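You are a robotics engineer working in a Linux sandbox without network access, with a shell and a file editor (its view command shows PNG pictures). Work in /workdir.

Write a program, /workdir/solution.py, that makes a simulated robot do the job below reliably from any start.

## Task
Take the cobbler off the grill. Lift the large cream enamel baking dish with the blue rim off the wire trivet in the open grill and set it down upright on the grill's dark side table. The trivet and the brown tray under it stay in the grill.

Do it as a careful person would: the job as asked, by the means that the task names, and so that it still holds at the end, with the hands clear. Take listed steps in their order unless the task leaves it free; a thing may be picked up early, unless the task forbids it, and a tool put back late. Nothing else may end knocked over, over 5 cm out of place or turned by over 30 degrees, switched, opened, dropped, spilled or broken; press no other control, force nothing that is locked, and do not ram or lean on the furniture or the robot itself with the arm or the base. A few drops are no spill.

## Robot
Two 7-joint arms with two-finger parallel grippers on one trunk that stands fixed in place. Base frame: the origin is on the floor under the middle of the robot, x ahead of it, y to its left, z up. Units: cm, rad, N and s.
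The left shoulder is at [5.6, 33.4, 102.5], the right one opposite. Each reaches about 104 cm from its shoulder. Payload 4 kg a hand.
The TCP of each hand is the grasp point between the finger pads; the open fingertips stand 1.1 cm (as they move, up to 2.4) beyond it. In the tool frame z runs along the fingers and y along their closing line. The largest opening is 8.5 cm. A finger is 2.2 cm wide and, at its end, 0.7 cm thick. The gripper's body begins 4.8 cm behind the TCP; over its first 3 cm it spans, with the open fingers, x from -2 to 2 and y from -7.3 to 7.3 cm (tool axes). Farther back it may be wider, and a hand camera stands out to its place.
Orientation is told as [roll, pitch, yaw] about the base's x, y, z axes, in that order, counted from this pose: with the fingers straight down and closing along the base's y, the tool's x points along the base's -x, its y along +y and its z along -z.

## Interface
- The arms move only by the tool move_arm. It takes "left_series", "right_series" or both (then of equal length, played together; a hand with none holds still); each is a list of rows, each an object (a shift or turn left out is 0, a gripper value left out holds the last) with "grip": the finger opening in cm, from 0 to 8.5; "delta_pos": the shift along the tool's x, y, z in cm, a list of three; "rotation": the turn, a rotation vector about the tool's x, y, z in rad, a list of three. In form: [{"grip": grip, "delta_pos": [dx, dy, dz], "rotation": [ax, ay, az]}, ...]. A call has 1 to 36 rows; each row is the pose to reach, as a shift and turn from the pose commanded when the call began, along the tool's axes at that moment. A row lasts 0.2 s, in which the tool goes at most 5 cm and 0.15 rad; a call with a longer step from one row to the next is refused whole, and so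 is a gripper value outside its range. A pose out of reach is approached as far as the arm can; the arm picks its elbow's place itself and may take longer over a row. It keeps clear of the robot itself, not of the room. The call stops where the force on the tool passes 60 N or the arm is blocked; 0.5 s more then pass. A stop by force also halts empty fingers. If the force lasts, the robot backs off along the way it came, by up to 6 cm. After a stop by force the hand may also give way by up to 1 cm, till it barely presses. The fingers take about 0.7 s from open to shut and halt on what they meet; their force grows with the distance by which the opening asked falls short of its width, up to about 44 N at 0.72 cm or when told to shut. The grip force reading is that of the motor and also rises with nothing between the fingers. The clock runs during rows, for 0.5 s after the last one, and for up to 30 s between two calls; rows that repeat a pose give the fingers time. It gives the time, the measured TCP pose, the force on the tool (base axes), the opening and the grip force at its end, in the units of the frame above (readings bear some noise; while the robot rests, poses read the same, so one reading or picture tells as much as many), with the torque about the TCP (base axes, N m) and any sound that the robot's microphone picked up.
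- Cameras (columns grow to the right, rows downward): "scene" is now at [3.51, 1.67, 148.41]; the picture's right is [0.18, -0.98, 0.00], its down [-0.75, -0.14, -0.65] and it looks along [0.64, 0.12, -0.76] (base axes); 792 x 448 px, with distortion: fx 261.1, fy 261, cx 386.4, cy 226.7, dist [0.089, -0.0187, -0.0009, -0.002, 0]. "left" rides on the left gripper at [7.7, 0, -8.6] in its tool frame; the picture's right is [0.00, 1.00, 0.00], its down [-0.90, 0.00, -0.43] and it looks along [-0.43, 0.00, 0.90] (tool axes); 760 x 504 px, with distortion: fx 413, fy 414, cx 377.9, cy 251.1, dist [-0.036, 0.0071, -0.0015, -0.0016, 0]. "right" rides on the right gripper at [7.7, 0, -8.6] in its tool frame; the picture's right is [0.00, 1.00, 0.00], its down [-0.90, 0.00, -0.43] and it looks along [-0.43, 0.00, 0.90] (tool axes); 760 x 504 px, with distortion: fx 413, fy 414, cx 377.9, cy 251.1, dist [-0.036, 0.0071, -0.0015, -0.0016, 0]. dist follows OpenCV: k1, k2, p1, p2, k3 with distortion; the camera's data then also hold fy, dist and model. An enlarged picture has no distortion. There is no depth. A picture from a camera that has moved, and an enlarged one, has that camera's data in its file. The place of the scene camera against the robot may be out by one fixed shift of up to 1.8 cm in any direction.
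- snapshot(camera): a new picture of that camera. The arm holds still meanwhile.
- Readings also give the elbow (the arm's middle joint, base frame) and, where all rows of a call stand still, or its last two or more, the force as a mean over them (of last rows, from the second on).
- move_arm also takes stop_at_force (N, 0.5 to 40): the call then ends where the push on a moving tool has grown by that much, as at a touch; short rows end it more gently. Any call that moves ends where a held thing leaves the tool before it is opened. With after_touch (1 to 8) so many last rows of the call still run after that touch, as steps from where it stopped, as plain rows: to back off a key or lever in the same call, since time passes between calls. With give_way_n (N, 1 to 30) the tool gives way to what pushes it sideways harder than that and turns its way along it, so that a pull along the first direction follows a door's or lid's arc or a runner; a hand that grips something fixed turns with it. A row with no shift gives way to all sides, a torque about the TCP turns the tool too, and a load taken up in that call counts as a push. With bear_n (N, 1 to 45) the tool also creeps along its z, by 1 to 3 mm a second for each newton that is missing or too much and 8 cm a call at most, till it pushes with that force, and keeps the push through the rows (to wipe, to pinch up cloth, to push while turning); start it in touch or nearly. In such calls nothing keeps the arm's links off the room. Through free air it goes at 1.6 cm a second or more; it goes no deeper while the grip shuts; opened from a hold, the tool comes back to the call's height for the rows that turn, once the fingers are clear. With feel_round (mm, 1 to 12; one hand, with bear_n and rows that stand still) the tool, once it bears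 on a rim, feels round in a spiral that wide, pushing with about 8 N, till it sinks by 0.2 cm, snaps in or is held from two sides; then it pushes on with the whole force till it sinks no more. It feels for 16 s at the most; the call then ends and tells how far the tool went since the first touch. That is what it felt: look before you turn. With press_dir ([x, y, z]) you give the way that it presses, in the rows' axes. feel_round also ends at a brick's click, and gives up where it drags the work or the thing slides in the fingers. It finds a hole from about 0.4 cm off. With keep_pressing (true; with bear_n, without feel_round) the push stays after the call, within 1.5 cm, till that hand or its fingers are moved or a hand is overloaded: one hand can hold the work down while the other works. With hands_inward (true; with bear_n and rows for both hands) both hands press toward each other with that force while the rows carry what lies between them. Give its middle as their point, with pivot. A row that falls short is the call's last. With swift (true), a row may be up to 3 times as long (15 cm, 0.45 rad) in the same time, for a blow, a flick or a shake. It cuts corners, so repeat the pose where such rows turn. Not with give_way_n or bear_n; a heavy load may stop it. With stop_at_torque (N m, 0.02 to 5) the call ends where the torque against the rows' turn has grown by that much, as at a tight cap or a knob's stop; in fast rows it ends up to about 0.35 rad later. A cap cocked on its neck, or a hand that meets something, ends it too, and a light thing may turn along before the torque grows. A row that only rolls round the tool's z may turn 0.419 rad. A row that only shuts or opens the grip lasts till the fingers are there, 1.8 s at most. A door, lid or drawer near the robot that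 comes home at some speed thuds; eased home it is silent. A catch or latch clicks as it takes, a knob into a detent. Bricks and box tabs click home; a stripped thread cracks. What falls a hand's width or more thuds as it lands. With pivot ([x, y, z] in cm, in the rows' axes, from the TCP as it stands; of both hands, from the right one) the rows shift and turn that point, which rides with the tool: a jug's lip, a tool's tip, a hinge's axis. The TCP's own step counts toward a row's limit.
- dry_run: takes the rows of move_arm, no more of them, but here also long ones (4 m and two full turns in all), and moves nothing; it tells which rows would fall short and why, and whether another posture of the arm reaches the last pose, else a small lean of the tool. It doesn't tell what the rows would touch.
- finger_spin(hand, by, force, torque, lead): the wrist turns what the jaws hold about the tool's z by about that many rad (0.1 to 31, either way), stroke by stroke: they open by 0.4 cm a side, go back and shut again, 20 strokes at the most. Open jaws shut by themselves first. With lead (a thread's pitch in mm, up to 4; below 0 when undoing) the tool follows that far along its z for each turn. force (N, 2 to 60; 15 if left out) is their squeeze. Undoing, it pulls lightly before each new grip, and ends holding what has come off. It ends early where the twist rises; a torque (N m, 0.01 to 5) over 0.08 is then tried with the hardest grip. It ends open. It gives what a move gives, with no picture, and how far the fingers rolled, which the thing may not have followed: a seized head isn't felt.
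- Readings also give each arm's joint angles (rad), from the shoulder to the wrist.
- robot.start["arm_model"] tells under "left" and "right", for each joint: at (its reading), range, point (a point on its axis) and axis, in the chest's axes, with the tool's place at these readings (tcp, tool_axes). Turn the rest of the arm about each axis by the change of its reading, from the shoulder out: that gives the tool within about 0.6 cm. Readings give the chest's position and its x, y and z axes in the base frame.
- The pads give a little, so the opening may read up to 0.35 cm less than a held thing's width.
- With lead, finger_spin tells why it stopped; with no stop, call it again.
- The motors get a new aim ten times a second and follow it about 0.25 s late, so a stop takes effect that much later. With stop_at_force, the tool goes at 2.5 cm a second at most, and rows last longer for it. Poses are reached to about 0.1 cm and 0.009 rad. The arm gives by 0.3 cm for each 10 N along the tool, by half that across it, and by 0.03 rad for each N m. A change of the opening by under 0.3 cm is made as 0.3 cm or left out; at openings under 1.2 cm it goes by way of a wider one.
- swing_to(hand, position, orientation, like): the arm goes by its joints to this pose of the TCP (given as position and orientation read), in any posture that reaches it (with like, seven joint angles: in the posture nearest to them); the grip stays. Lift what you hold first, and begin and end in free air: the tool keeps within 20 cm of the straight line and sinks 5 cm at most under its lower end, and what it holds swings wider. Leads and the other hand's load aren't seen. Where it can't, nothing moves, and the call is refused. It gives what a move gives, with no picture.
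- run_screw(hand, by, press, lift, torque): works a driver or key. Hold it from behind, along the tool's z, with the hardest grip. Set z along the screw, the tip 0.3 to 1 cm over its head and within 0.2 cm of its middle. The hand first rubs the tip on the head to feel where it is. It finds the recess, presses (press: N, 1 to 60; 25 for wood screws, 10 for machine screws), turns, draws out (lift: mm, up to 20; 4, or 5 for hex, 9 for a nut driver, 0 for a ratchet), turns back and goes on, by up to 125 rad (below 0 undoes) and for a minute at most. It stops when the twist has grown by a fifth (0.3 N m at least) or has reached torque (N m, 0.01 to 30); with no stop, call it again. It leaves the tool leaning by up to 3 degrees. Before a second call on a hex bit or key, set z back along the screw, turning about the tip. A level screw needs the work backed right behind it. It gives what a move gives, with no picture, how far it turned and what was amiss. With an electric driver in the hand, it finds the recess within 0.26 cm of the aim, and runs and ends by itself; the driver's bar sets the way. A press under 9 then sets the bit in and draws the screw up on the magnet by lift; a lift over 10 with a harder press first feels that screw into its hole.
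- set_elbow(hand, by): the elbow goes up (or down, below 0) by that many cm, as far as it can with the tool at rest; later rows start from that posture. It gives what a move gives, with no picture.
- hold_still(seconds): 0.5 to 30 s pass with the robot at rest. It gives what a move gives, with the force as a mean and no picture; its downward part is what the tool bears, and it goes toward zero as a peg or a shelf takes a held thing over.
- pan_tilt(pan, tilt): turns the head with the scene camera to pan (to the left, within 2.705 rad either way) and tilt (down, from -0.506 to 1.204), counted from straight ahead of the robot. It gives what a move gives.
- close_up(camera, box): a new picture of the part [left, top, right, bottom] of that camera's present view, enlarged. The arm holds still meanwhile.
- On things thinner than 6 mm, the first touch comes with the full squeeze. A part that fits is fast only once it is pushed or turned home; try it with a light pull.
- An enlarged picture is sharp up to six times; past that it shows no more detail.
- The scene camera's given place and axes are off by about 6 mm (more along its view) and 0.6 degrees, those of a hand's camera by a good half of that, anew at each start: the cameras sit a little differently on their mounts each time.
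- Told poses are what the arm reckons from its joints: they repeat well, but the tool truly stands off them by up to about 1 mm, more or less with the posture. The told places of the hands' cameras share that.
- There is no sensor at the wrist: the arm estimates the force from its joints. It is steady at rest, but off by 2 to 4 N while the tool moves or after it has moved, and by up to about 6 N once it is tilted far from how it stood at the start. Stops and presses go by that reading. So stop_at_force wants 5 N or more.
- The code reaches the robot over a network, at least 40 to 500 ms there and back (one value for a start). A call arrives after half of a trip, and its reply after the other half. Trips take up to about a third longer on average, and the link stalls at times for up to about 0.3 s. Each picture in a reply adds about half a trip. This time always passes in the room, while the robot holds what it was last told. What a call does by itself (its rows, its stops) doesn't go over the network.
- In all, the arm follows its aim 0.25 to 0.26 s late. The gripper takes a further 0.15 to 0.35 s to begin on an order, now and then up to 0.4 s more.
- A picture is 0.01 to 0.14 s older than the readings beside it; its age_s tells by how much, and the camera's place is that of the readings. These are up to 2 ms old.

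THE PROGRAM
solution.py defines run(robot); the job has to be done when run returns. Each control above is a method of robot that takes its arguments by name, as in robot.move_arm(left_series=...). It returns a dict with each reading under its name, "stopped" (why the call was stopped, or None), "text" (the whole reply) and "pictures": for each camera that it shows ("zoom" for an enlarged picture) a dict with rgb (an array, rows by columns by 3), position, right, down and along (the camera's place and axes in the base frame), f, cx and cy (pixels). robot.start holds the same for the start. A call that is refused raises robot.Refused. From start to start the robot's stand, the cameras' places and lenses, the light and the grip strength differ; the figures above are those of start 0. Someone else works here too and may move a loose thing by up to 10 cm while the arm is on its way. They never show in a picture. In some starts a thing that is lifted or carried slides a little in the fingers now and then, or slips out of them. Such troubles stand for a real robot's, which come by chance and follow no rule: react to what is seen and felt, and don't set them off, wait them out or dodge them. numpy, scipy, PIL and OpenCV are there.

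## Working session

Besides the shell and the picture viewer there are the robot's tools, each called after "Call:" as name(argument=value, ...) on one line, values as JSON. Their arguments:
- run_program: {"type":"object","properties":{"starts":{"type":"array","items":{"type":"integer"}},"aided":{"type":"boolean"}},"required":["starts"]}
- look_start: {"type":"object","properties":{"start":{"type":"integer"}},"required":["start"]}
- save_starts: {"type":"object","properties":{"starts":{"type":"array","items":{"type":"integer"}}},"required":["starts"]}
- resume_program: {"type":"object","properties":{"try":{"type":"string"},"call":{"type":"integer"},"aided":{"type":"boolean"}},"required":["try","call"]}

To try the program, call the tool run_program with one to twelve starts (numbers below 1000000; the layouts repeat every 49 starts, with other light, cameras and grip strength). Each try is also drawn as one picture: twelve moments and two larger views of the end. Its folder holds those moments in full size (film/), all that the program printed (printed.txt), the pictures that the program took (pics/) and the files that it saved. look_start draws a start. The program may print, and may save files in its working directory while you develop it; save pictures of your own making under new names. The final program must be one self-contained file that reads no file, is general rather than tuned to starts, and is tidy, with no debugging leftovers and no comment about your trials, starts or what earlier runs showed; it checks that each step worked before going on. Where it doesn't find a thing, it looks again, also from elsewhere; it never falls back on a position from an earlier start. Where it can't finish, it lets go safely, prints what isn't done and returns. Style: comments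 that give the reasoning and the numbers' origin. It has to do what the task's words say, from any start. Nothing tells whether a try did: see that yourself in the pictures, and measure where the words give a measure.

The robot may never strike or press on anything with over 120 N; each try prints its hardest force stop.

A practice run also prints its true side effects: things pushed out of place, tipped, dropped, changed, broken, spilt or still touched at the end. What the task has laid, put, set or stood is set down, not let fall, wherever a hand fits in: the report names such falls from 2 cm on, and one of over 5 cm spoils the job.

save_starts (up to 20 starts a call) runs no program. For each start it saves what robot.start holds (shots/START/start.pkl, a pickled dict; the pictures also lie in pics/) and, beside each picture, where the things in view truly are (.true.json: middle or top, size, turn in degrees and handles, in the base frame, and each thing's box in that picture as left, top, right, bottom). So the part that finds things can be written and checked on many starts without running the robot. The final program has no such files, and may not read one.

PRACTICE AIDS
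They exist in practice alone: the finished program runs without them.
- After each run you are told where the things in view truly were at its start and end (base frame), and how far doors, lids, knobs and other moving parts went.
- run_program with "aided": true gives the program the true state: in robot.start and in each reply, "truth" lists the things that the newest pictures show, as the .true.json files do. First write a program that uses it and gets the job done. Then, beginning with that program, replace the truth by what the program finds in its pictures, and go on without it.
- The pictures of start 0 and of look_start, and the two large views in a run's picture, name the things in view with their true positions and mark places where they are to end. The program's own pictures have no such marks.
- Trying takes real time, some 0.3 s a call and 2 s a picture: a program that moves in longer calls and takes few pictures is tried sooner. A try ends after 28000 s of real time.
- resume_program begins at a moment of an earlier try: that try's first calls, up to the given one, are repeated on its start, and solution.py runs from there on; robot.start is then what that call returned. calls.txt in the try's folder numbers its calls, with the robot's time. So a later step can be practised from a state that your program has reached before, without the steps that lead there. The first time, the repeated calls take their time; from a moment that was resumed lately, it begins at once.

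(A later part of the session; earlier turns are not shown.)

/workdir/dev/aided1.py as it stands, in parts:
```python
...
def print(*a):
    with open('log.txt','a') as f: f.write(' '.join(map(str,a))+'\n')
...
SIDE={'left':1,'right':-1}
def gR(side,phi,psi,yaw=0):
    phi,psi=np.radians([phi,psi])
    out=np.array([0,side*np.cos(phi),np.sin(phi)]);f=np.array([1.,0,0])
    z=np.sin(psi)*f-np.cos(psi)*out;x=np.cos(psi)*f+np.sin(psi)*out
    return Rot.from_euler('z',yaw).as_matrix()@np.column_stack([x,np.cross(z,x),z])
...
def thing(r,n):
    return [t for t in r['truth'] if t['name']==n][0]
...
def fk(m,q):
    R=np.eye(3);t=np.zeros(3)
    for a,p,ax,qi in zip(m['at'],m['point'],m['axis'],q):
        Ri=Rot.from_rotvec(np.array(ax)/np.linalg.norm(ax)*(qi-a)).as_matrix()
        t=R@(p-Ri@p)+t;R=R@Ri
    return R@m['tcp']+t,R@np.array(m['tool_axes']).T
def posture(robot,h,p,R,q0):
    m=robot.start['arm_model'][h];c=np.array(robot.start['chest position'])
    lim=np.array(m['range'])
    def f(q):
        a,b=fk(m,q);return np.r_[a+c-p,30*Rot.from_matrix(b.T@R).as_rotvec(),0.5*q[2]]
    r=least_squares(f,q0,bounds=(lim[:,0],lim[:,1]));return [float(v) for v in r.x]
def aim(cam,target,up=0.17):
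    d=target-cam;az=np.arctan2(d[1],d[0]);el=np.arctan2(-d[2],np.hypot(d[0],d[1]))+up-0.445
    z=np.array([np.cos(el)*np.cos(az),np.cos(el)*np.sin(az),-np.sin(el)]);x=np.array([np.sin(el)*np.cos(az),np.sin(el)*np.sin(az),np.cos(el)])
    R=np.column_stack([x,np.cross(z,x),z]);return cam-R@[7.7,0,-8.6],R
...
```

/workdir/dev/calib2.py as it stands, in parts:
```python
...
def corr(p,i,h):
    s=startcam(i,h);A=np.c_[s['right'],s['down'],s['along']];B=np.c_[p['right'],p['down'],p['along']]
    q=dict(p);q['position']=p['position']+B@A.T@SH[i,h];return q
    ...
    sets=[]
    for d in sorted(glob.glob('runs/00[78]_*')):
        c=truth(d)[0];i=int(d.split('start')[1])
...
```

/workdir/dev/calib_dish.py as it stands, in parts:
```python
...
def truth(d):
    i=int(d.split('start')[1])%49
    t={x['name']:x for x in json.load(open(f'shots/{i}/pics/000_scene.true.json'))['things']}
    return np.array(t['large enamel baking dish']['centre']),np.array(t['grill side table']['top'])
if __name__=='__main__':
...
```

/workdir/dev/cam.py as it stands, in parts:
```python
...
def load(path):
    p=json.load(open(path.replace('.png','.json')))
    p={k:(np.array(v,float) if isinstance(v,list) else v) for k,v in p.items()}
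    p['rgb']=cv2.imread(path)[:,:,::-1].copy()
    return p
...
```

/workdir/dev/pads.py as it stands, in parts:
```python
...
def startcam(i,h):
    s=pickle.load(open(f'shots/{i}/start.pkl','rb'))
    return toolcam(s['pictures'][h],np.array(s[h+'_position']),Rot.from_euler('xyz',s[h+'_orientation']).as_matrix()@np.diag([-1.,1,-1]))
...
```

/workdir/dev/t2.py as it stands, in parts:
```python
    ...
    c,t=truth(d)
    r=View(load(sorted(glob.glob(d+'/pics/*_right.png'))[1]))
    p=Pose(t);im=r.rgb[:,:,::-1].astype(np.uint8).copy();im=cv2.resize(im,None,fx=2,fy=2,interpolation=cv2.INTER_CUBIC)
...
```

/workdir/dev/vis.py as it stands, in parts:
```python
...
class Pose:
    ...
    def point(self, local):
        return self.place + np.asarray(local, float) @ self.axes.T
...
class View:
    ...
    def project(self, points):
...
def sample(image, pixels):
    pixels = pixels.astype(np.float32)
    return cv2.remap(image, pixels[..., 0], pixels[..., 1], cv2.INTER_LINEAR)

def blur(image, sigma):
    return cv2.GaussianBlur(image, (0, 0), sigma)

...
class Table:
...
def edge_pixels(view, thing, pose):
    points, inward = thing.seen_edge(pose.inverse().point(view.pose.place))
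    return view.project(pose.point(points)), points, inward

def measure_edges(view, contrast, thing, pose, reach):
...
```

View /workdir/dev/a.png

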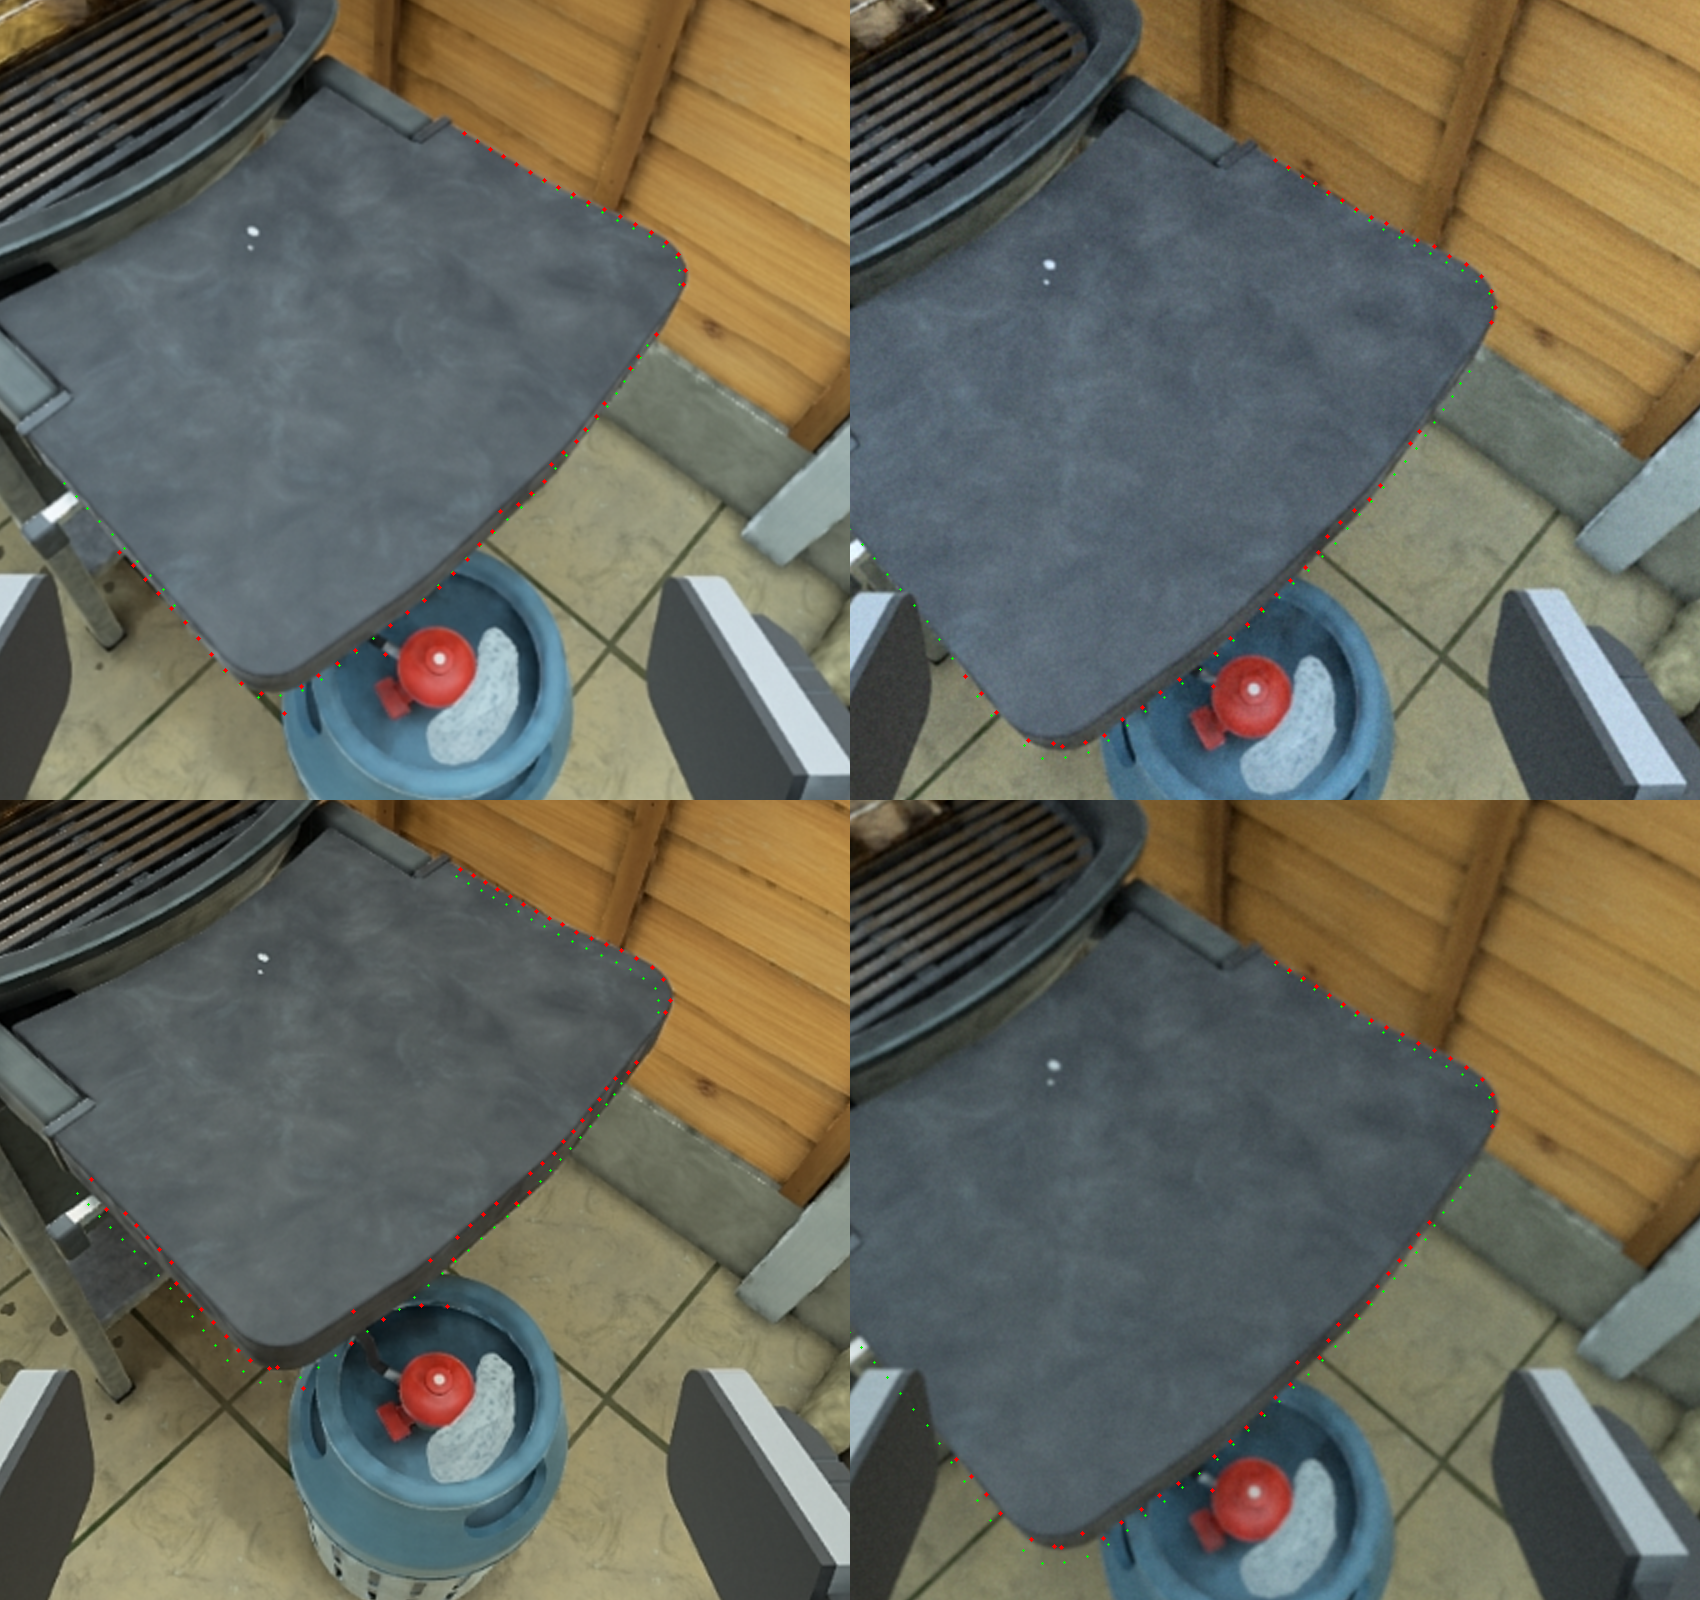

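View /workdir/dev/m1.png

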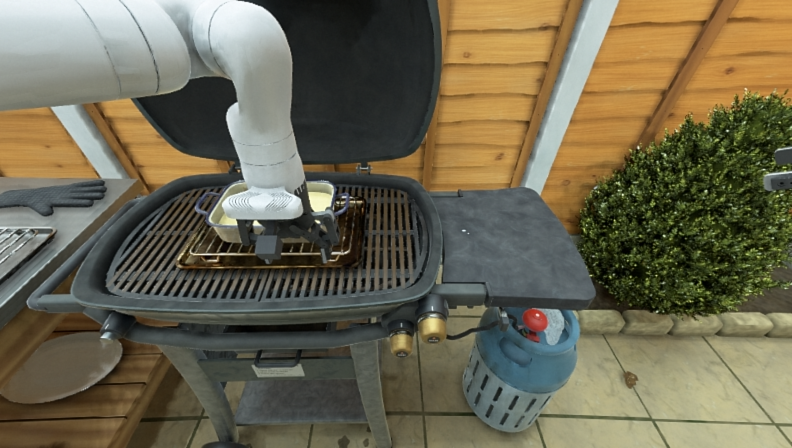

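```bash
cd /workdir; python - <<'EOF'
import pickle,numpy as np
np.set_printoptions(suppress=True,linewidth=200,precision=2)
seen=set()
L=[];R=[];Q=[]
for i in range(49):
    s=pickle.load(open(f'shots/{i}/start.pkl','rb'))
    L.append(np.r_[s['left_position'],s['left_orientation']]);R.append(np.r_[s['right_position'],s['right_orientation']]);Q.append(s['chest position'])
L=np.array(L);R=np.array(R);print(L.min(0),L.max(0));print(R.min(0),R.max(0));print(np.ptp(Q,axis=0))
print(np.unique(np.c_[L[:,:3],R[:,:3]].round(),axis=0))
print(s.keys())
EOF
cat > dev/t3.py <<'EOF'
import sys,glob,pickle,time;sys.path.insert(0,'dev')
from vis import *
from cam import load
from calib_dish import truth
from calib2 import corr
np.set_printoptions(suppress=True,linewidth=220,precision=2)
def con(view,pose):
    log=np.log(view.rgb+10)
    own=np.median(sample(log,view.project(pose.point(Table.border[0]*.5))[None])[0],0)
    d=log-own
    return -np.minimum(abs(d[...,0]-d[...,2])+np.maximum(d.mean(2),0),.7)
A=[]
for d in sorted(glob.glob('runs/00[78]_*')):
    c,t=truth(d);i=int(d.split('start')[1])
    r=View(corr(load(sorted(glob.glob(d+'/pics/*_right.png'))[1]),i,'right'))
    p=Pose(t);u=edge_pixels(r,Table,p)[0];f,n,g=measure_edges(r,blur(con(r,p),.8),Table,p,1.5)
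    A.append(np.where(g,((u-f)*n).sum(1),np.nan))
A=np.array(A)
print(np.c_[Table.border[0][:,:2],np.nanmedian(A,0),np.nanstd(A,0),np.isfinite(A).sum(0)][::2])
EOF
python dev/t3.py
```

```text
[ 29.85  15.27 108.08  -0.    -0.    -0.  ] [ 43.34  58.25 119.84   0.     0.     0.01]
[ 32.76 -23.11 110.39  -0.    -0.    -0.  ] [ 44.02  -9.75 121.1    0.     0.     0.  ]
[0.04 0.03 0.04]
[[ 30.  58. 111.  35. -15. 120.]
 [ 30.  58. 111.  35. -14. 118.]
 [ 30.  58. 111.  43. -17. 113.]
 [ 30.  58. 111.  43. -16. 111.]
 [ 30.  58. 111.  44. -13. 114.]
 [ 30.  58. 112.  35. -14. 119.]
 [ 30.  58. 112.  43. -15. 112.]
 [ 30.  58. 112.  44. -14. 112.]
 [ 30.  58. 112.  44. -14. 113.]
 [ 30.  58. 115.  36. -10. 119.]
 [ 30.  58. 117.  36. -10. 117.]
 [ 30.  58. 118.  36. -11. 119.]
 [ 30.  58. 118.  43. -17. 110.]
 [ 30.  58. 118.  43. -15. 112.]
 [ 30.  58. 119.  34. -16. 119.]
 [ 30.  58. 120.  43. -17. 114.]
 [ 32.  56. 108.  34. -15. 121.]
 [ 32.  56. 108.  40. -22. 112.]
 [ 32.  56. 111.  35. -14. 117.]
 [ 32.  56. 111.  40. -23. 117.]
 [ 32.  56. 111.  40. -22. 112.]
 [ 32.  56. 112.  35. -13. 118.]
 [ 32.  56. 112.  40. -23. 114.]
 [ 32.  56. 113.  35. -13. 116.]
 [ 32.  56. 113.  40. -22. 114.]
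 [ 32.  56. 113.  43. -16. 111.]
 [ 32.  56. 114.  43. -17. 110.]
 [ 32.  56. 115.  33. -17. 120.]
 [ 32.  56. 115.  34. -16. 120.]
 [ 32.  56. 115.  34. -15. 117.]
 [ 32.  56. 115.  41. -21. 114.]
 [ 32.  56. 116.  33. -18. 120.]
 [ 32.  56. 116.  35. -14. 117.]
 [ 32.  56. 117.  34. -17. 117.]
 [ 32.  56. 117.  34. -15. 119.]
 [ 32.  56. 117.  35. -14. 117.]
 [ 32.  56. 117.  35. -13. 115.]
 [ 32.  56. 117.  40. -22. 113.]
 [ 32.  56. 118.  34. -16. 118.]
 [ 32.  56. 118.  43. -16. 115.]
 [ 32.  56. 119.  34. -15. 119.]
 [ 32.  56. 120.  40. -23. 116.]
 [ 33.  55. 111.  42. -19. 115.]
 [ 34.  54. 115.  34. -16. 118.]
 [ 34.  54. 115.  41. -20. 114.]
 [ 34.  54. 118.  33. -17. 120.]
 [ 34.  55. 117.  34. -17. 121.]
 [ 34.  55. 118.  40. -23. 116.]
 [ 43.  15. 108.  42. -20. 113.]]
dict_keys(['stopped', 'text', 'time', 'left_position', 'left_orientation', 'left_ft_force', 'left_ft_torque', 'left_gripper_width', 'left_grasp_force', 'left_joint angles', 'left_elbow', 'right_position', 'right_orientation', 'right_ft_force', 'right_ft_torque', 'right_gripper_width', 'right_grasp_force', 'right_joint angles', 'right_elbow', 'chest position', 'chest axes', 'head pan, tilt', 'pictures', 'arm_model'])
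[[-20.31   6.34   0.1    0.37   8.  ]
 [-20.36   3.72   0.15   0.65   8.  ]
 [-20.41   1.1    0.37   0.29   6.  ]
 [-20.45  -1.52   0.3    0.65   9.  ]
 [-20.52  -4.14   0.2    0.29  13.  ]
 [-20.81  -6.74  -0.05   0.24  13.  ]
 [-21.11  -9.35  -0.35   0.17  13.  ]
 [-21.11 -11.94  -0.3    0.27  13.  ]
 [-19.94 -14.06  -0.5    0.47  13.  ]
 [-17.61 -15.13  -0.1    0.33  13.  ]
 [-15.01 -15.49   0.18   0.45  12.  ]
 [-12.41 -15.86  -0.05   0.37  12.  ]
 [ -9.82 -16.21   0.7    0.39  13.  ]
 [ -7.2  -16.34   0.15   0.33  11.  ]
 [ -4.58 -16.47   0.05   0.33  13.  ]
 [ -1.96 -16.6    0.1    0.22  13.  ]
 [  0.65 -16.67   0.15   0.23  13.  ]
 [  3.27 -16.54   0.3    0.23  13.  ]
 [  5.89 -16.41   0.15   0.36  13.  ]
 [  8.51 -16.27  -0.05   0.32  13.  ]
 [ 11.12 -16.04  -0.1    0.43  13.  ]
 [ 13.71 -15.68  -0.1    0.41  13.  ]
 [ 16.31 -15.31  -0.15   0.4   13.  ]
 [ 18.84 -14.78   0.3    0.29  13.  ]
 [ 20.86 -13.22   0.3    0.26  13.  ]
 [ 21.26 -10.65   0.45   0.29  13.  ]
 [ 20.96  -8.04   0.35   0.3   13.  ]
 [ 20.66  -5.44   0.3    0.3   13.  ]
 [ 20.48  -2.83   0.05   0.3   13.  ]
 [ 20.43  -0.21   0.     0.31  13.  ]
 [ 20.38   2.41  -0.05   0.33  13.  ]
 [ 20.34   5.03  -0.05   0.33  13.  ]]
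```

```bash
cd /workdir; python - <<'EOF'
import glob,re
for d in sorted(glob.glob('runs/008_*'))[:10]:
    L=open(d+'/log.txt').read().split('== ')[1:]
    out=[]
    for b in L[6:]:
        tag=b.split()[0]
        F=re.findall(r"F \[([^\]]*)\]",b);z=re.findall(r"(?:left|right) \[([^\]]*)\] err",b);dz=re.findall(r"dish \[([^\]]*)\]",b)
        out.append(f"{tag[:3]} {float(F[0].split(',')[2]):.0f}/{float(F[1].split(',')[2]):.0f}"+(f" z{float(z[0].split()[2]):.2f}/{float(z[1].split()[2]):.2f}" if tag in('shut','lower','touch','open') else ''))
    print(d[9:],' | '.join(out))
EOF
grep -A3 '== touch' runs/008_start4/log.txt | cut -c1-400; cat runs/008_start4/calls.txt | tail -25 | cut -c1-150
```

```text
start10 mov 0/-2 | shu 1/0 z99.15/99.25 | lif -9/-11 | lif -10/-10 | car -8/-12 | car -9/-11 | car -9/-12 | car -9/-10 | low -9/-11 z96.68/96.85 | tou -6/-11 z95.61/95.07 | hol -6/-10 | ope -0/-2 z95.59/95.12 | mov -0/-2
start11 mov 1/-2 | shu 3/-1 z99.17/99.16 | lif -8/-10 | lif -8/-11 | car -9/-12 | car -8/-12 | car -8/-11 | car -9/-11 | low -8/-10 z96.95/96.95 | tou -4/-7 z95.14/95.04 | hol -4/-7 | ope 0/-2 z94.91/95.06 | mov 0/-3
start12 mov 2/0 | shu 2/1 z99.12/99.19 | lif -6/-11 | lif -7/-12 | car -7/-10 | car -7/-11 | car -7/-9 | car -7/-9 | low -7/-8 z96.88/96.83 | tou -5/-3 z95.14/95.06 | hol -4/-3 | ope 4/0 z95.15/95.06 | mov 4/-0
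start4 mov 3/1 | shu 2/1 z99.19/99.17 | lif -10/-9 | lif -9/-10 | car -8/-8 | car -8/-9 | car -8/-9 | car -7/-10 | low -8/-9 z96.83/96.84 | tou -4/-4 z95.17/94.98 | hol -5/-5 | ope 1/0 z95.14/94.97 | mov 2/-1
start48 mov -0/-1 | shu 2/1 z99.22/99.23 | lif -9/-8 | lif -10/-10 | car -9/-11 | car -8/-11 | car -9/-11 | car -8/-10 | low -9/-11 z96.76/96.91 | tou -7/-9 z95.52/95.48 | hol -7/-9 | ope 0/-2 z95.49/95.45 | mov -0/-2
start5 mov -3/1 | shu -1/-1 z99.20/99.13 | lif -14/-12 | lif -13/-8 | car -11/-8 | car -12/-10 | car -11/-9 | car -12/-10 | low -12/-11 z96.81/96.90 | tou -9/-8 z95.46/95.52 | hol -10/-8 | ope -2/-1 z95.35/95.52 | mov -3/-2
start6 mov 2/-2 | shu 2/-1 z99.18/99.20 | lif -9/-10 | lif -8/-13 | car -8/-13 | car -7/-12 | car -8/-13 | car -7/-13 | low -8/-12 z96.65/96.91 | tou -4/-11 z95.63/95.67 | hol -4/-11 | ope 2/-4 z95.62/95.69 | mov 1/-5
start7 mov 1/-1 | shu 3/-0 z99.22/99.21 | lif -10/-11 | lif -10/-13 | car -8/-11 | car -9/-11 | car -9/-11 | car -9/-12 | low -10/-11 z96.82/96.83 | tou -5/-7 z95.22/95.06 | hol -5/-8 | ope 1/-2 z95.18/95.05 | mov 0/-3
start8 mov 2/-2 | shu 2/-1 z99.14/99.15 | lif -9/-10 | lif -11/-12 | car -10/-13 | car -9/-11 | car -10/-10 | car -9/-11 | low -9/-10 z96.75/96.88 | tou -9/-10 z95.17/95.61 | hol -9/-10 | ope 0/-2 z95.17/95.59 | mov 0/-2
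start9 mov -2/0 | shu 2/-2 z99.25/99.18 | lif -11/-10 | lif -10/-13 | car -9/-10 | car -8/-11 | car -10/-11 | car -10/-11 | low -9/-11 z96.83/96.85 | tou -8/-8 z95.24/95.03 | hol -7/-8 | ope -1/-2 z95.25/95.06 | mov 1/-1
== touch 56.6 stopped stopped in row 14 (right hand): the force on the tool changed by as much as was asked; the commanded pose now lies on the row's line, as far along as the tool got ["stopped in row 14 (right hand): the force on the tool changed by as much as was asked; the commanded pose now lies on the row's line, as far along as the tool got"]
   left [ 69.83 -13.21  95.17] err [ 0.04 -0.05  2.23] [-0.002  0.    -0.003] F [0.7, -1.0, -3.8] [-0.03, 0.29, -0.11] w 0.82 32.0 q [ 0.36  0.81 -0.29  1.42 -1.05  0.11  0.3 ]
   right [ 69.79 -48.8   94.98] err [0.   0.04 2.04] [-0.003 -0.001 -0.001] F [-1.0, 1.5, -4.2] [0.02, 0.03, -0.08] w 0.82 32.1 q [-0.65  0.86 -0.04  1.27 -1.01  1.16  0.89]
   dish [70.1, -31.0, 92.0] -90.0 0
12 24.6 s snapshot
13 24.8 s snapshot
14 26.6 s move_arm
15 26.8 s snapshot
16 27.0 s snapshot
17 27.9 s move_arm
18 30.2 s move_arm
19 32.5 s move_arm
20 33.9 s move_arm
21 35.4 s move_arm
22 35.5 s snapshot
23 35.8 s snapshot
24 39.5 s move_arm
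25 43.2 s move_arm
26 46.9 s move_arm
27 50.5 s move_arm
28 50.7 s snapshot
29 50.9 s snapshot
30 53.2 s move_arm
31 56.6 s move_arm
32 57.9 s hold_still
33 60.5 s move_arm
34 63.6 s move_arm
35 63.8 s snapshot
36 64.1 s snapshot
```

```bash
cd /workdir; cat > dev/seeds.py <<'EOF'
import sys;sys.path.insert(0,'dev')
from aided1 import gR,posture,aim,SIDE,np,fk
import pickle,builtins
print=builtins.print
np.set_printoptions(suppress=True,linewidth=200,precision=2)
class R: start=pickle.load(open('shots/0/start.pkl','rb'))
for h in SIDE: print(h,np.array(R.start['arm_model'][h]['range']).T)
for h,s in SIDE.items():
    for cam,t in(([45,56,133],[72,30,88]),([40,30,135],[72,15,90]),([50,45,130],[70,30,88]),([45,30,135],[70,30,88])):
        p,Rm=aim(np.array(cam)*[1,s,1.],np.array(t)*[1,s,1.])
        q=posture(R,h,p,Rm,[.8*s,.4,0,1.5,s,1,-.8*s]);print(h,cam,p,np.array(q),fk(R.start['arm_model'][h],q)[0]+R.start['chest position']-p)
    for c in([70.5,27.8],[75.5,32.8],[65.5,22.8]):
        G=gR(s,45,32);p=np.r_[c,99.2]+[0,s*17.83,3]-16*G[:,2]
        print(h,'standoff',c,p,np.array(posture(R,h,p,G,[.4,.5,0,1.4,-.9,.5,0] if s<0 else [-.7,.8,0,1.2,-1,1.2,.7])))
EOF
python dev/seeds.py; grep -A2 '== swing' runs/008_start6/log.txt | cut -c1-260
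```

```text
left [[-3.05 -2.2  -3.05  0.03 -3.05 -2.04 -3.05]
 [ 3.05  2.2   3.05  2.53  3.05  2.04  3.05]]
right [[-3.05 -2.2  -3.05  0.03 -3.05 -2.04 -3.05]
 [ 3.05  2.2   3.05  2.53  3.05  2.04  3.05]]
left [45, 56, 133] [ 46.97  54.1  121.79] [ 1.98 -1.43  0.17  1.34  1.27  2.04  0.16] [-0. -0. -0.]
left [40, 30, 135] [ 42.18  28.98 123.71] [-0.46 -0.4   0.    1.95 -0.81  1.06  1.11] [ 0. -0.  0.]
left [50, 45, 130] [ 50.75  44.43 118.5 ] [-0.75  0.13  0.    1.58 -0.82  1.35  1.55] [-0. -0.  0.]
left [45, 30, 135] [ 45.39  30.   123.46] [ 0.16 -0.32  0.    1.78  0.14  0.92 -0.2 ] [-0. -0.  0.]
left standoff [70.5, 27.8] [ 62.02  55.22 111.79] [-0.8   0.66 -0.    1.08 -0.92  1.53  0.67]
left standoff [75.5, 32.8] [ 67.02  60.22 111.79] [-0.8   0.88  0.    0.65 -0.93  1.65  0.5 ]
left standoff [65.5, 22.8] [ 57.02  50.22 111.79] [-0.8   0.49 -0.    1.38 -0.93  1.45  0.78]
right [45, 56, 133] [ 46.97 -54.1  121.79] [-1.05  0.33 -0.    1.34 -0.94  1.71  1.79] [-0.  0.  0.]
right [40, 30, 135] [ 42.18 -28.98 123.71] [-0.46 -0.4  -0.    1.95 -0.81  1.06  1.12] [0. 0. 0.]
right [50, 45, 130] [ 50.75 -44.43 118.5 ] [-0.75  0.13 -0.    1.58 -0.82  1.35  1.55] [-0.  0. -0.]
right [45, 30, 135] [ 45.39 -30.   123.46] [ 0.16 -0.32 -0.    1.78  0.14  0.92 -0.2 ] [ 0. -0. -0.]
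right standoff [70.5, 27.8] [ 62.02   0.38 111.79] [ 0.35  0.32  0.    1.65 -0.93  0.49  0.1 ]
right standoff [75.5, 32.8] [ 67.02   5.38 111.79] [ 0.42  0.47  0.    1.42 -0.77  0.5  -0.11]
right standoff [65.5, 22.8] [ 57.02  -4.62 111.79] [ 0.27  0.18  0.    1.83 -1.05  0.53  0.27]
== swing 4.1 stopped None []
   left [ 33.35  54.57 111.19] err [0. 0. 0.] [0. 0. 0.] F [0.7, 0.4, -0.4] [-0.05, 0.14, -0.03] w 8.52 0.1 q [-0.46  0.08  0.24  1.57 -0.02  1.5  -2.45]
   right [ 46.94 -54.13 121.77] err [-0.03 -0.03 -0.02] [ 0.002 -0.002  0.   ] F [1.8, 3.3, -2.6] [-0.07, -0.09, -0.28] w 8.52 0.0 q [-1.06  0.33 -0.02  1.34 -0.94  1.71  1.79]
--
== swing 10.9 stopped None []
   left [ 33.35  54.58 111.19] err [0.   0.01 0.  ] [0. 0. 0.] F [-0.1, -0.1, 0.6] [0.01, 0.06, 0.01] w 8.52 0.1 q [-0.46  0.08  0.24  1.57 -0.02  1.5  -2.45]
   right [ 61.98  -4.4  111.46] err [-0.04 -0.01 -0.03] [-0.002  0.003  0.001] F [1.6, 0.8, -2.8] [0.13, -0.15, -0.09] w 8.52 0.2 q [ 0.21  0.3  -0.05  1.69 -0.99  0.55  0.22]
--
== swing 20.7 stopped None []
   left [ 62.03  50.01 111.52] err [0.01 0.02 0.03] [-0.005  0.002 -0.004] F [-1.5, -0.4, 0.5] [0.07, 0.08, 0.14] w 8.52 0.0 q [-0.75  0.58 -0.02  1.24 -0.93  1.43  0.69]
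   right [ 61.99  -4.42 111.47] err [-0.03 -0.03 -0.02] [-0.002  0.003  0.001] F [0.1, 2.0, -4.4] [0.16, -0.37, -0.24] w 8.52 0.1 q [ 0.21  0.3  -0.05  1.69 -0.99  0.55  0.22]
```

```bash
cd /workdir; cat > dev/sol.py <<'EOF'
"""Lift the enamel baking dish out of the grill and stand it on the side table.

The dish weighs about 20 N and is full of batter, so it is carried level and low,
with one hand on each loop handle. Dish and table are found by fitting their
outlines to the pictures; their known sizes give the distance that the cameras
lack. Lengths are in cm, angles in rad, forces in N. The sizes of dish, table and
fingers were measured in calibrated pictures of them.
"""
from itertools import chain, product

import cv2
import numpy as np
from scipy.optimize import least_squares
from scipy.spatial.transform import Rotation

HANDS = {"left": 1, "right": -1}  # the sign of y on each hand's side
AHEAD, LEFT, UP = np.eye(3)


class Trouble(Exception):
    """A step did not work."""


# ---------------------------------------------------------------- geometry

def unit(vectors):
    return vectors / np.linalg.norm(vectors, axis=-1, keepdims=True)


def dot(a, b):
    return np.sum(a * b, axis=-1, keepdims=True)


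def turn(rotation_vector):
    return Rotation.from_rotvec(rotation_vector).as_matrix()


class Pose:
    """A place and three axes (as columns); a @ b is pose b given in the frame of a."""

    def __init__(self, place, axes=np.eye(3)):
        self.place, self.axes = np.array(place, float), np.array(axes, float)

    def __matmul__(self, other):
        return Pose(self.point(other.place), self.axes @ other.axes)

    def point(self, local):
        return self.place + np.asarray(local, float) @ self.axes.T

    def inverse(self):
        return Pose(-self.place @ self.axes, self.axes.T)

    def moved(self, shift, rotation=(0, 0, 0)):
        return Pose(self.place + shift, turn(rotation) @ self.axes)

    def way_to(self, other):
        """The shift and the rotation with which moved() gives the other pose."""
        return other.place - self.place, Rotation.from_matrix(other.axes @ self.axes.T).as_rotvec()

    def distance(self, other):
        return np.linalg.norm(other.place - self.place)

    def tilt(self):
        return np.arccos(np.clip(self.axes[2, 2], -1, 1))

    def levelled(self, height):
        yaw = np.arctan2(self.axes[1, 0], self.axes[0, 0])
        return Pose([*self.place[:2], height], turn(yaw * UP))


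def rounded_box(half_x, half_y, radius):
    """A closed, anticlockwise polygon of a rectangle with round corners."""
    corners = []
    for quarter, signs in enumerate([(1, 1), (-1, 1), (-1, -1), (1, -1)]):
        angles = (quarter + np.linspace(0, 1, 12)) * np.pi / 2
        middle = np.multiply(signs, (half_x - radius, half_y - radius))
        corners += list(middle + radius * np.column_stack([np.cos(angles), np.sin(angles)]))
    return np.array(corners + corners[:1])


def points_along(corners, count):
    """Evenly spaced points on an anticlockwise polyline, and its direction at each."""
    run = np.r_[0, np.cumsum(np.linalg.norm(np.diff(corners, axis=0), axis=1))]

    def at(lengths):
        return np.column_stack([np.interp(lengths, run, c) for c in (*corners.T, 0 * run)])

    lengths = (np.arange(count) + 0.5) / count * run[-1]
    return at(lengths), unit(at(lengths + 0.2) - at(lengths - 0.2))


# ---------------------------------------------------------------- pictures

def blur(image, sigma):
    return cv2.GaussianBlur(image, (0, 0), sigma)


def ramp(value, zero_at, one_at):
    return np.clip((value - zero_at) / (one_at - zero_at), 0, 1)


def sample(image, pixels):
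    """The image's values at a 2-D array of pixel positions; 0 outside the image."""
    pixels = pixels.astype(np.float32)
    return cv2.remap(image, pixels[..., 0], pixels[..., 1], cv2.INTER_LINEAR)


class View:
    """A picture with its camera; offset corrects the camera's place, in its own axes."""

    def __init__(self, picture, offset=(0, 0, 0)):
        self.rgb = picture["rgb"].astype(np.float32)
        self.size = np.array(self.rgb.shape[1::-1])
        # In logarithms, exposure and colour cast only add a constant. The 10 calms dark grain.
        log = np.log(self.rgb + 10)
        self.light = log.mean(axis=2) - np.percentile(log.mean(axis=2), 95)
        self.warmth = log[..., 0] - log[..., 2]
        axes = np.column_stack([picture[name] for name in ("right", "down", "along")])
        self.pose = Pose(picture["position"], axes) @ Pose(offset)
        self.focal = np.array([picture["f"], picture.get("fy", picture["f"])])
        self.centre = np.array([picture["cx"], picture["cy"]])
        self.distortion = picture.get("dist", np.zeros(5))

    def project(self, points):
        x, y, z = np.moveaxis(self.pose.inverse().point(points), -1, 0)
        # The lens formula folds back far off the axis: keep such points just outside the picture.
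        z = np.maximum(z, np.hypot(x, y) / 1.9)
        x, y = x / z, y / z
        k1, k2, p1, p2, k3 = self.distortion
        r2 = x * x + y * y
        gain = 1 + r2 * (k1 + r2 * (k2 + r2 * k3))
        bent = np.stack([x * gain + 2 * p1 * x * y + p2 * (r2 + 2 * x * x),
                         y * gain + 2 * p2 * x * y + p1 * (r2 + 2 * y * y)], axis=-1)
        return bent * self.focal + self.centre

    def direction(self, points, directions):
        """Where a small step from each point leads in the picture, as a unit vector."""
        return unit(self.project(points + 0.05 * directions) - self.project(points))


# Edges of the wide open +y finger in the tool frame: from, to, number of samples.
FINGER_EDGES = [((1.1, 4.42, -2.4), (1.1, 4.42, 0.6), 8),
                ((1.1, 4.93, -2.4), (1.1, 4.93, 0.0), 8),
                ((-1.07, 4.255, -2.4), (-1.07, 4.255, 0.6), 6),
                ((1.1, 4.4, 0.76), (1.1, 4.85, 0.76), 4),
                ((0.69, 4.5, -2.65), (0.69, 4.85, -2.65), 3),
                ((1.1, 4.5, -2.67), (1.1, 4.85, -2.67), 3)]


def camera_offset(picture, tool):
    """How far a hand's camera sits from its told place, and how sure that is (0 to 1).

    The mount is off by up to 1 cm, more than the grip on a handle allows. The open
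    fingers are in the picture at a known place, so the true offset is the one that
    lays their edges on the picture's edges. That leaves about 0.1 cm.
    """
    view = View(picture)
    points, tangents = [], []
    for (start, end, count), mirror in product(FINGER_EDGES, ([1, 1, 1], [1, -1, 1])):
        start, end = tool.point(np.multiply([start, end], mirror))
        points += list(np.linspace(start, end, count))
        tangents += [end - start] * count
    points = np.array(points)
    along = view.direction(points, np.array(tangents))
    across = along[:, ::-1] * [-1, 1]
    best = np.zeros(3)
    for span, count, sigma in ((1.2, 31, 2.0), (0.12, 13, 1.0)):  # coarse, then fine
        slope = sigma * np.stack(np.gradient(blur(view.light, sigma))[::-1], axis=-1)
        offsets = best + np.array(list(product(np.linspace(-span, span, count), repeat=3)))
        seen = sample(slope, view.project(points - (offsets @ view.pose.axes.T)[:, None]))
        # Each sample counts for 1 at most, so that one glaring edge cannot outvote the rest.
        scores = np.tanh(np.maximum(abs(dot(seen, across)) - abs(dot(seen, along)), 0) / 0.08)
        scores = scores.mean(axis=(1, 2))
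        best = offsets[scores.argmax()]
    return best, scores.max()


# ---------------------------------------------------------------- the two things

class Dish:
    """Its frame lies in the middle of the blue rim, with y toward the left handle."""

    name = "baking dish"
    shape = rounded_box(9.17, 13.9, 4.29)  # the centre line of the rim's bead
    points, tangents = points_along(shape, 96)
    bead = 0.27  # the bead's radius
    depth = 6.2  # from the rim down to the foot
    handle = np.array([0, 17.83, 0.48])  # the middle of the left handle's bar, 0.8 thick
    yaws = np.radians(np.arange(-75, 91, 15))
    least_step = 25  # blue to cream makes 50 to 110 in contrast()
    tolerance = 0.2  # how near to the model a seen edge must lie to count
    enough = 0.6  # the share of the edge that must count; other things reach about 0.45

    @staticmethod
    def likeness(view):
        """Cream: among the lightest things in view, and only faintly warm."""
        return ramp(view.light, -0.8, 0) * ramp(abs(view.warmth - 0.12), 0.45, 0.2)

    @staticmethod
    def contrast(view, pose):
        """Rises from the blue rim inward to cream, even where the cream is burnt out to white."""
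        return view.rgb @ np.float32([0.5, 0.5, -0.7])

    @classmethod
    def edge(cls, eye):
        """The bead's inner outline as seen from the eye, and the way inward from it."""
        across = unit(np.cross(cls.tangents, cls.points - eye))
        inward = across * np.sign(dot(across, np.cross(UP, cls.tangents)))
        return cls.points + cls.bead * inward, inward


class Table:
    """Its frame lies in the middle of the top, with y toward the grill."""

    name = "side table"
    far_half = [(0, -16.7), (10, -16.2), (18.5, -15), (20.8, -13.5), (21.3, -11), (20.5, -4),
                (20.3, 7), (20.3, 16.2)]
    shape = np.array([(-x, y) for x, y in far_half[:0:-1]] + far_half)
    # Only the free edges are fitted: the rest merges with the grill, which is just as grey.
    points, tangents = points_along(shape[1:-1], 64)
    skirt = 4.2  # how far its sides reach down
    yaws = np.radians(np.arange(-20, 21, 10))
    least_step = 0.12  # about three times the mottling of the top
    tolerance = 0.5
    enough = 0.65

    @staticmethod
    def likeness(view):
        """Smooth, slightly bluish grey, about half as light as the lightest things."""
        light = blur(view.light, 1)
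        rough = np.sqrt(np.maximum(blur(light ** 2, 2) - blur(light, 2) ** 2, 0))
        return (ramp(abs(blur(view.warmth, 1) + 0.1), 0.3, 0.15) * ramp(rough, 0.1, 0.05)
                * ramp(abs(light + 0.65), 0.6, 0.35))

    @classmethod
    def contrast(cls, view, pose):
        """Rises toward the top's own colour. Darker is no difference: the skirt is in shade."""
        inner = view.project(pose.point(0.5 * cls.points))[None]
        warmth, light = (image - np.median(sample(image, inner)) for image in (view.warmth, view.light))
        return -np.minimum(abs(warmth) + np.maximum(light, 0), 0.7)

    @classmethod
    def edge(cls, eye):
        """The outline as seen from the eye: a side that faces it ends at the skirt's foot."""
        inward = np.cross(UP, cls.tangents)
        return cls.points - cls.skirt * UP * (dot(eye - cls.points, inward) < 0), inward


def search(view, thing, low, high):
    """Yields rough poses of the thing in the box from low to high, likeliest first.

    The picture is mapped onto level planes, 1 cm to a cell. At the right height the
    thing has its true size there: its shape is filled with its colour, and a band
    round it is not.
    """
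    margin = 32  # holds either shape at any yaw, with its band
    stencils = []
    for yaw in thing.yaws:
        inside = np.zeros((2 * margin + 1, 2 * margin + 1), np.uint8)
        corners = thing.shape @ turn(yaw * UP)[:2, :2].T + margin
        cv2.fillPoly(inside, [np.int32(corners * 16)], 1, shift=4)
        band = cv2.dilate(inside, np.ones((7, 7), np.uint8)) - inside
        stencils.append(np.float32(inside / inside.sum() - band / band.sum()))
    xs, ys = (np.arange(low[i] - margin, high[i] + margin) for i in (0, 1))
    heights = np.arange(low[2], high[2] + 1, 3.0)
    planes = np.stack(np.meshgrid(heights, ys, xs, indexing="ij")[::-1], axis=-1)
    likeness = blur(thing.likeness(view), 1)
    pixels = view.project(planes)
    scores = np.array([[cv2.matchTemplate(sample(likeness, plane), stencil, cv2.TM_CCORR)
                        for plane in pixels] for stencil in stencils])
    places, pixels = (a[:, margin:-margin, margin:-margin] for a in (planes, pixels))
    for _ in range(3):
        yaw, *cell = np.unravel_index(scores.argmax(), scores.shape)
        if scores.max() < 0.35:  # a thing in plain view scores about 0.7
            return
        cell = tuple(cell)
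        yield Pose(places[cell], turn(thing.yaws[yaw] * UP))
        # The next guess has to lie in another direction, by 0.07 rad or more.
        scores[:, np.linalg.norm(pixels - pixels[cell], axis=-1) < 0.07 * view.focal[0]] = 0


class SeenEdge:
    """The strongest steps in a picture within reach (cm) of where a thing's edge should be."""

    def __init__(self, view, thing, pose, reach):
        self.view, self.thing = view, thing
        points, inward = self.expected(pose)
        across = view.direction(points, thing.tangents @ pose.axes.T)[:, ::-1] * [-1, 1]
        across *= np.sign(dot(across, view.direction(points, inward)))
        pixels_per_cm = view.focal[0] / np.linalg.norm(points - view.pose.place, axis=1)[:, None]
        # A line of 61 samples crosses the edge at each point; shorter than the blur it is no use.
        steps = np.maximum(reach * pixels_per_cm, 4) * np.linspace(-1, 1, 61)
        lines = view.project(points)[:, None] + steps[..., None] * across[:, None]
        profiles = sample(blur(thing.contrast(view, pose), 0.8), lines)
        best = np.gradient(cv2.GaussianBlur(profiles, (9, 1), 1.5), axis=1).argmax(axis=1)
        each = np.arange(len(points))
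        rise = profiles[each, np.minimum(best + 12, 60)] - profiles[each, np.maximum(best - 12, 0)]
        in_picture = np.all((lines >= 0) & (lines <= view.size - 1), axis=(1, 2))
        self.valid = in_picture & (rise > thing.least_step) & (abs(best - 30) < 29)
        self.found, self.gauge = lines[each, best], across / pixels_per_cm

    def expected(self, pose):
        points, inward = self.thing.edge(pose.inverse().point(self.view.pose.place))
        return pose.point(points), inward @ pose.axes.T

    def misses(self, pose):
        """How far (cm) the edge of the thing at this pose lies from each step found."""
        return dot(self.view.project(self.expected(pose)[0]) - self.found, self.gauge)[self.valid, 0]


def fit(views, thing, pose, may_tilt=False):
    """Draws a rough pose onto the thing's edges; None unless every view bears the result out."""
    # A unit of each unknown moves the edge by about 1 cm.
    scale = np.array([1, 1, 1, 0.05 * may_tilt, 0.05 * may_tilt, 0.05])
    for reach in (2.5, 2.0, 1.5, 0.8, 0.5):
        edges = [SeenEdge(view, thing, pose, reach) for view in views]

        def changed(x):
            return pose.moved(*np.split(x * scale, 2))

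        def misses(x):  # the small last term holds whatever the edges leave open
            return np.concatenate([edge.misses(changed(x)) for edge in edges] + [0.01 * x])

        pose = changed(least_squares(misses, np.zeros(6), loss="cauchy", f_scale=reach / 5,
                                     max_nfev=15).x)
    counted = min(np.sum(abs(edge.misses(pose)) < thing.tolerance) for edge in edges)
    fit.share = counted / len(thing.points)
    return pose if counted >= thing.enough * len(thing.points) else None
EOF
cat > dev/t4.py <<'EOF'
import sys,glob,pickle,time;sys.path.insert(0,'dev')
from sol import *
import pads
np.set_printoptions(suppress=True,linewidth=220,precision=2)
PM=np.array([4.42,4.93,.76,-2.67,.69,-1.07,4.255])
D=[];S=[];O={}
for i in range(49):
    s=pickle.load(open(f'shots/{i}/start.pkl','rb'))
    for h in HANDS:
        tool=Pose(s[h+'_position'],Rotation.from_euler('xyz',s[h+'_orientation']).as_matrix()@np.diag([-1.,1,-1]))
        t=time.time();o,v=camera_offset(s['pictures'][h],tool);t=time.time()-t
        p=pads.startcam(i,h);sh=pads.fit([p],PM)[0]@np.c_[p['right'],p['down'],p['along']]
        D.append(o-sh);S.append(v);O[i,h]=o
D=np.array(D);print(t,np.sort(np.linalg.norm(D,axis=1))[-10:],np.sort(S)[[0,1,2,5,49]])
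pickle.dump(O,open('dev/off.pkl','wb'))
EOF
python dev/t4.py
```

```text
0.3395838737487793 [0.02 0.03 0.03 0.03 0.03 0.03 0.04 0.04 0.04 0.04] [0.68 0.7  0.7  0.73 0.8 ]
```

```bash
cd /workdir; cat > dev/t5.py <<'EOF'
import sys,glob,pickle,time;sys.path.insert(0,'dev')
from sol import *
from cam import load
from calib_dish import truth
np.set_printoptions(suppress=True,linewidth=220,precision=2)
O=pickle.load(open('dev/off.pkl','rb'));rng=np.random.default_rng(0)
LOW,HIGH=np.array([35,-80,76]),np.array([105,80,112])
Dish.enough=Table.enough=0
def rv(p): return np.degrees(Rotation.from_matrix(p.axes).as_rotvec())
E={};wrong=[]
for d in sorted(glob.glob('runs/00[78]_*')):
    c,t=truth(d);c=np.r_[c[:2],98.72];i=int(d.split('start')[1])
    F={h:sorted(glob.glob(f'{d}/pics/*_{h}.png'))[1:] for h in HANDS}
    r=View(load(F['right'].pop(0)),O[i,'right']);s=View(load(sorted(glob.glob(d+'/pics/*_scene.png'))[1]))
    zd,zt=[View(load(f)) for f in sorted(glob.glob(d+'/pics/*_zoom.png'))]
    p=fit([zt],Table,next(search(s,Table,LOW,HIGH)));E.setdefault('Ts',[]).append(np.r_[p.place-t,rv(p)[2],fit.share])
    p=fit([r],Table,p);E.setdefault('Th',[]).append(np.r_[p.place-t,rv(p)[2],fit.share])
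    p=fit([zd],Dish,next(search(s,Dish,LOW,HIGH)));E.setdefault('Ds',[]).append(np.r_[p.place-c,rv(p)[2],fit.share])
    if i==48: p=Pose(c+[1,1,2])
    for k,name in enumerate(['16','8','4.5','lifted','over','released']):
        V=[View(load(F[h][k]),O[i,h]) for h in HANDS]
        tr=c if k<3 else c+[0,0,2.4] if k==3 else np.r_[t[:2],c[2]+(2.4 if k==4 else -4)]
        if k>2: p=Pose(tr)
        p=fit(V,Dish,p,True);E.setdefault(name,[]).append(np.r_[p.place-tr,rv(p),fit.share])
        if k in(0,2):
            for n in range(4):
                a=rng.uniform(0,7);m=rng.uniform(2,10);g=Pose(c+[m*np.cos(a),m*np.sin(a),0],turn(UP*rng.normal()*.1))
                q=fit(V,Dish,g,True);sh=fit.share;e=np.linalg.norm(q.place-c)
                res=[]
                for v in V:
                    gs=next(search(v,Dish,g.place-[13,13,9],g.place+[13,13,9]),None)
                    res.append(np.linalg.norm(fit(V,Dish,gs,True).place-c) if gs else 99)
                wrong.append((k,m,e,sh,*res))
for k,v in E.items():
    v=np.array(v);print(k,'mean',v.mean(0),'min',v.min(0),'max',v.max(0))
w=np.array(wrong);bad=w[:,2]>.5;print(bad.sum(),len(w),'max wrong share',np.sort(w[bad,3])[-5:],'min move wrong',np.sort(w[bad,1])[:5])
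for k in(0,2): print(k,(w[w[:,0]==k,4:]<.5).mean(0),(w[w[:,0]==k,4:]<.5).any(1).mean())
EOF
time python dev/t5.py
```

```text
Ts mean [0.07 0.12 1.22 0.19 0.97] min [-1.22 -1.07  0.31 -0.34  0.95] max [1.03 1.61 2.75 1.09 0.98]
Th mean [ 0.11 -0.09  0.14  0.33  0.86] min [-0.41 -0.41 -0.55 -0.02  0.72] max [0.57 0.24 0.56 0.78 0.97]
Ds mean [1.29 0.73 0.22 0.62 0.94] min [ -0.96  -1.53 -12.58  -0.7    0.24] max [17.79 12.5   2.34  7.33  1.  ]
16 mean [ 0.05 -0.07  0.11  0.08  0.01 -0.04  0.6 ] min [-0.2  -0.39 -0.08 -0.38 -0.43 -0.5   0.24] max [0.28 0.28 0.49 0.65 0.4  0.19 0.94]
8 mean [ 0.03 -0.08  0.16  0.09  0.07  0.15  0.56] min [-0.17 -0.51  0.04 -0.37 -0.28 -1.07  0.28] max [0.19 0.32 0.49 0.62 0.37 1.07 0.79]
4.5 mean [ 0.08 -0.06  0.18  0.01  0.32 -0.21  0.48] min [-0.08 -0.53  0.05 -0.36 -0.1  -0.81  0.31] max [0.23 0.38 0.47 0.49 0.65 0.63 0.6 ]
lifted mean [ 0.03 -0.08  0.33  0.28  0.32 -0.17  0.51] min [-0.2  -0.47 -0.46 -0.15 -0.09 -0.69  0.31] max [0.21 0.21 0.62 0.67 0.63 0.47 0.61]
over mean [ 0.05 -0.16  0.24 -0.18  0.3  -0.21  0.5 ] min [-0.19 -0.9  -0.26 -1.8  -0.23 -1.27  0.32] max [0.29 0.42 0.61 0.46 1.01 0.48 0.62]
released mean [ 0.15 -0.18  0.02  0.27  0.31 -0.08  0.58] min [-0.02 -1.07 -0.28 -0.31 -0.05 -0.94  0.27] max [0.56 0.34 0.26 0.74 0.81 0.85 0.81]
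69 104 max wrong share [0.44 0.44 0.48 0.51 0.53] min move wrong [3.82 4.6  4.75 5.13 5.16]
0 [0.92 0.88] 0.9230769230769231
2 [0.5 0. ] 0.5
real	1m37.627s
user	1m37.024s
sys	0m0.478s
```

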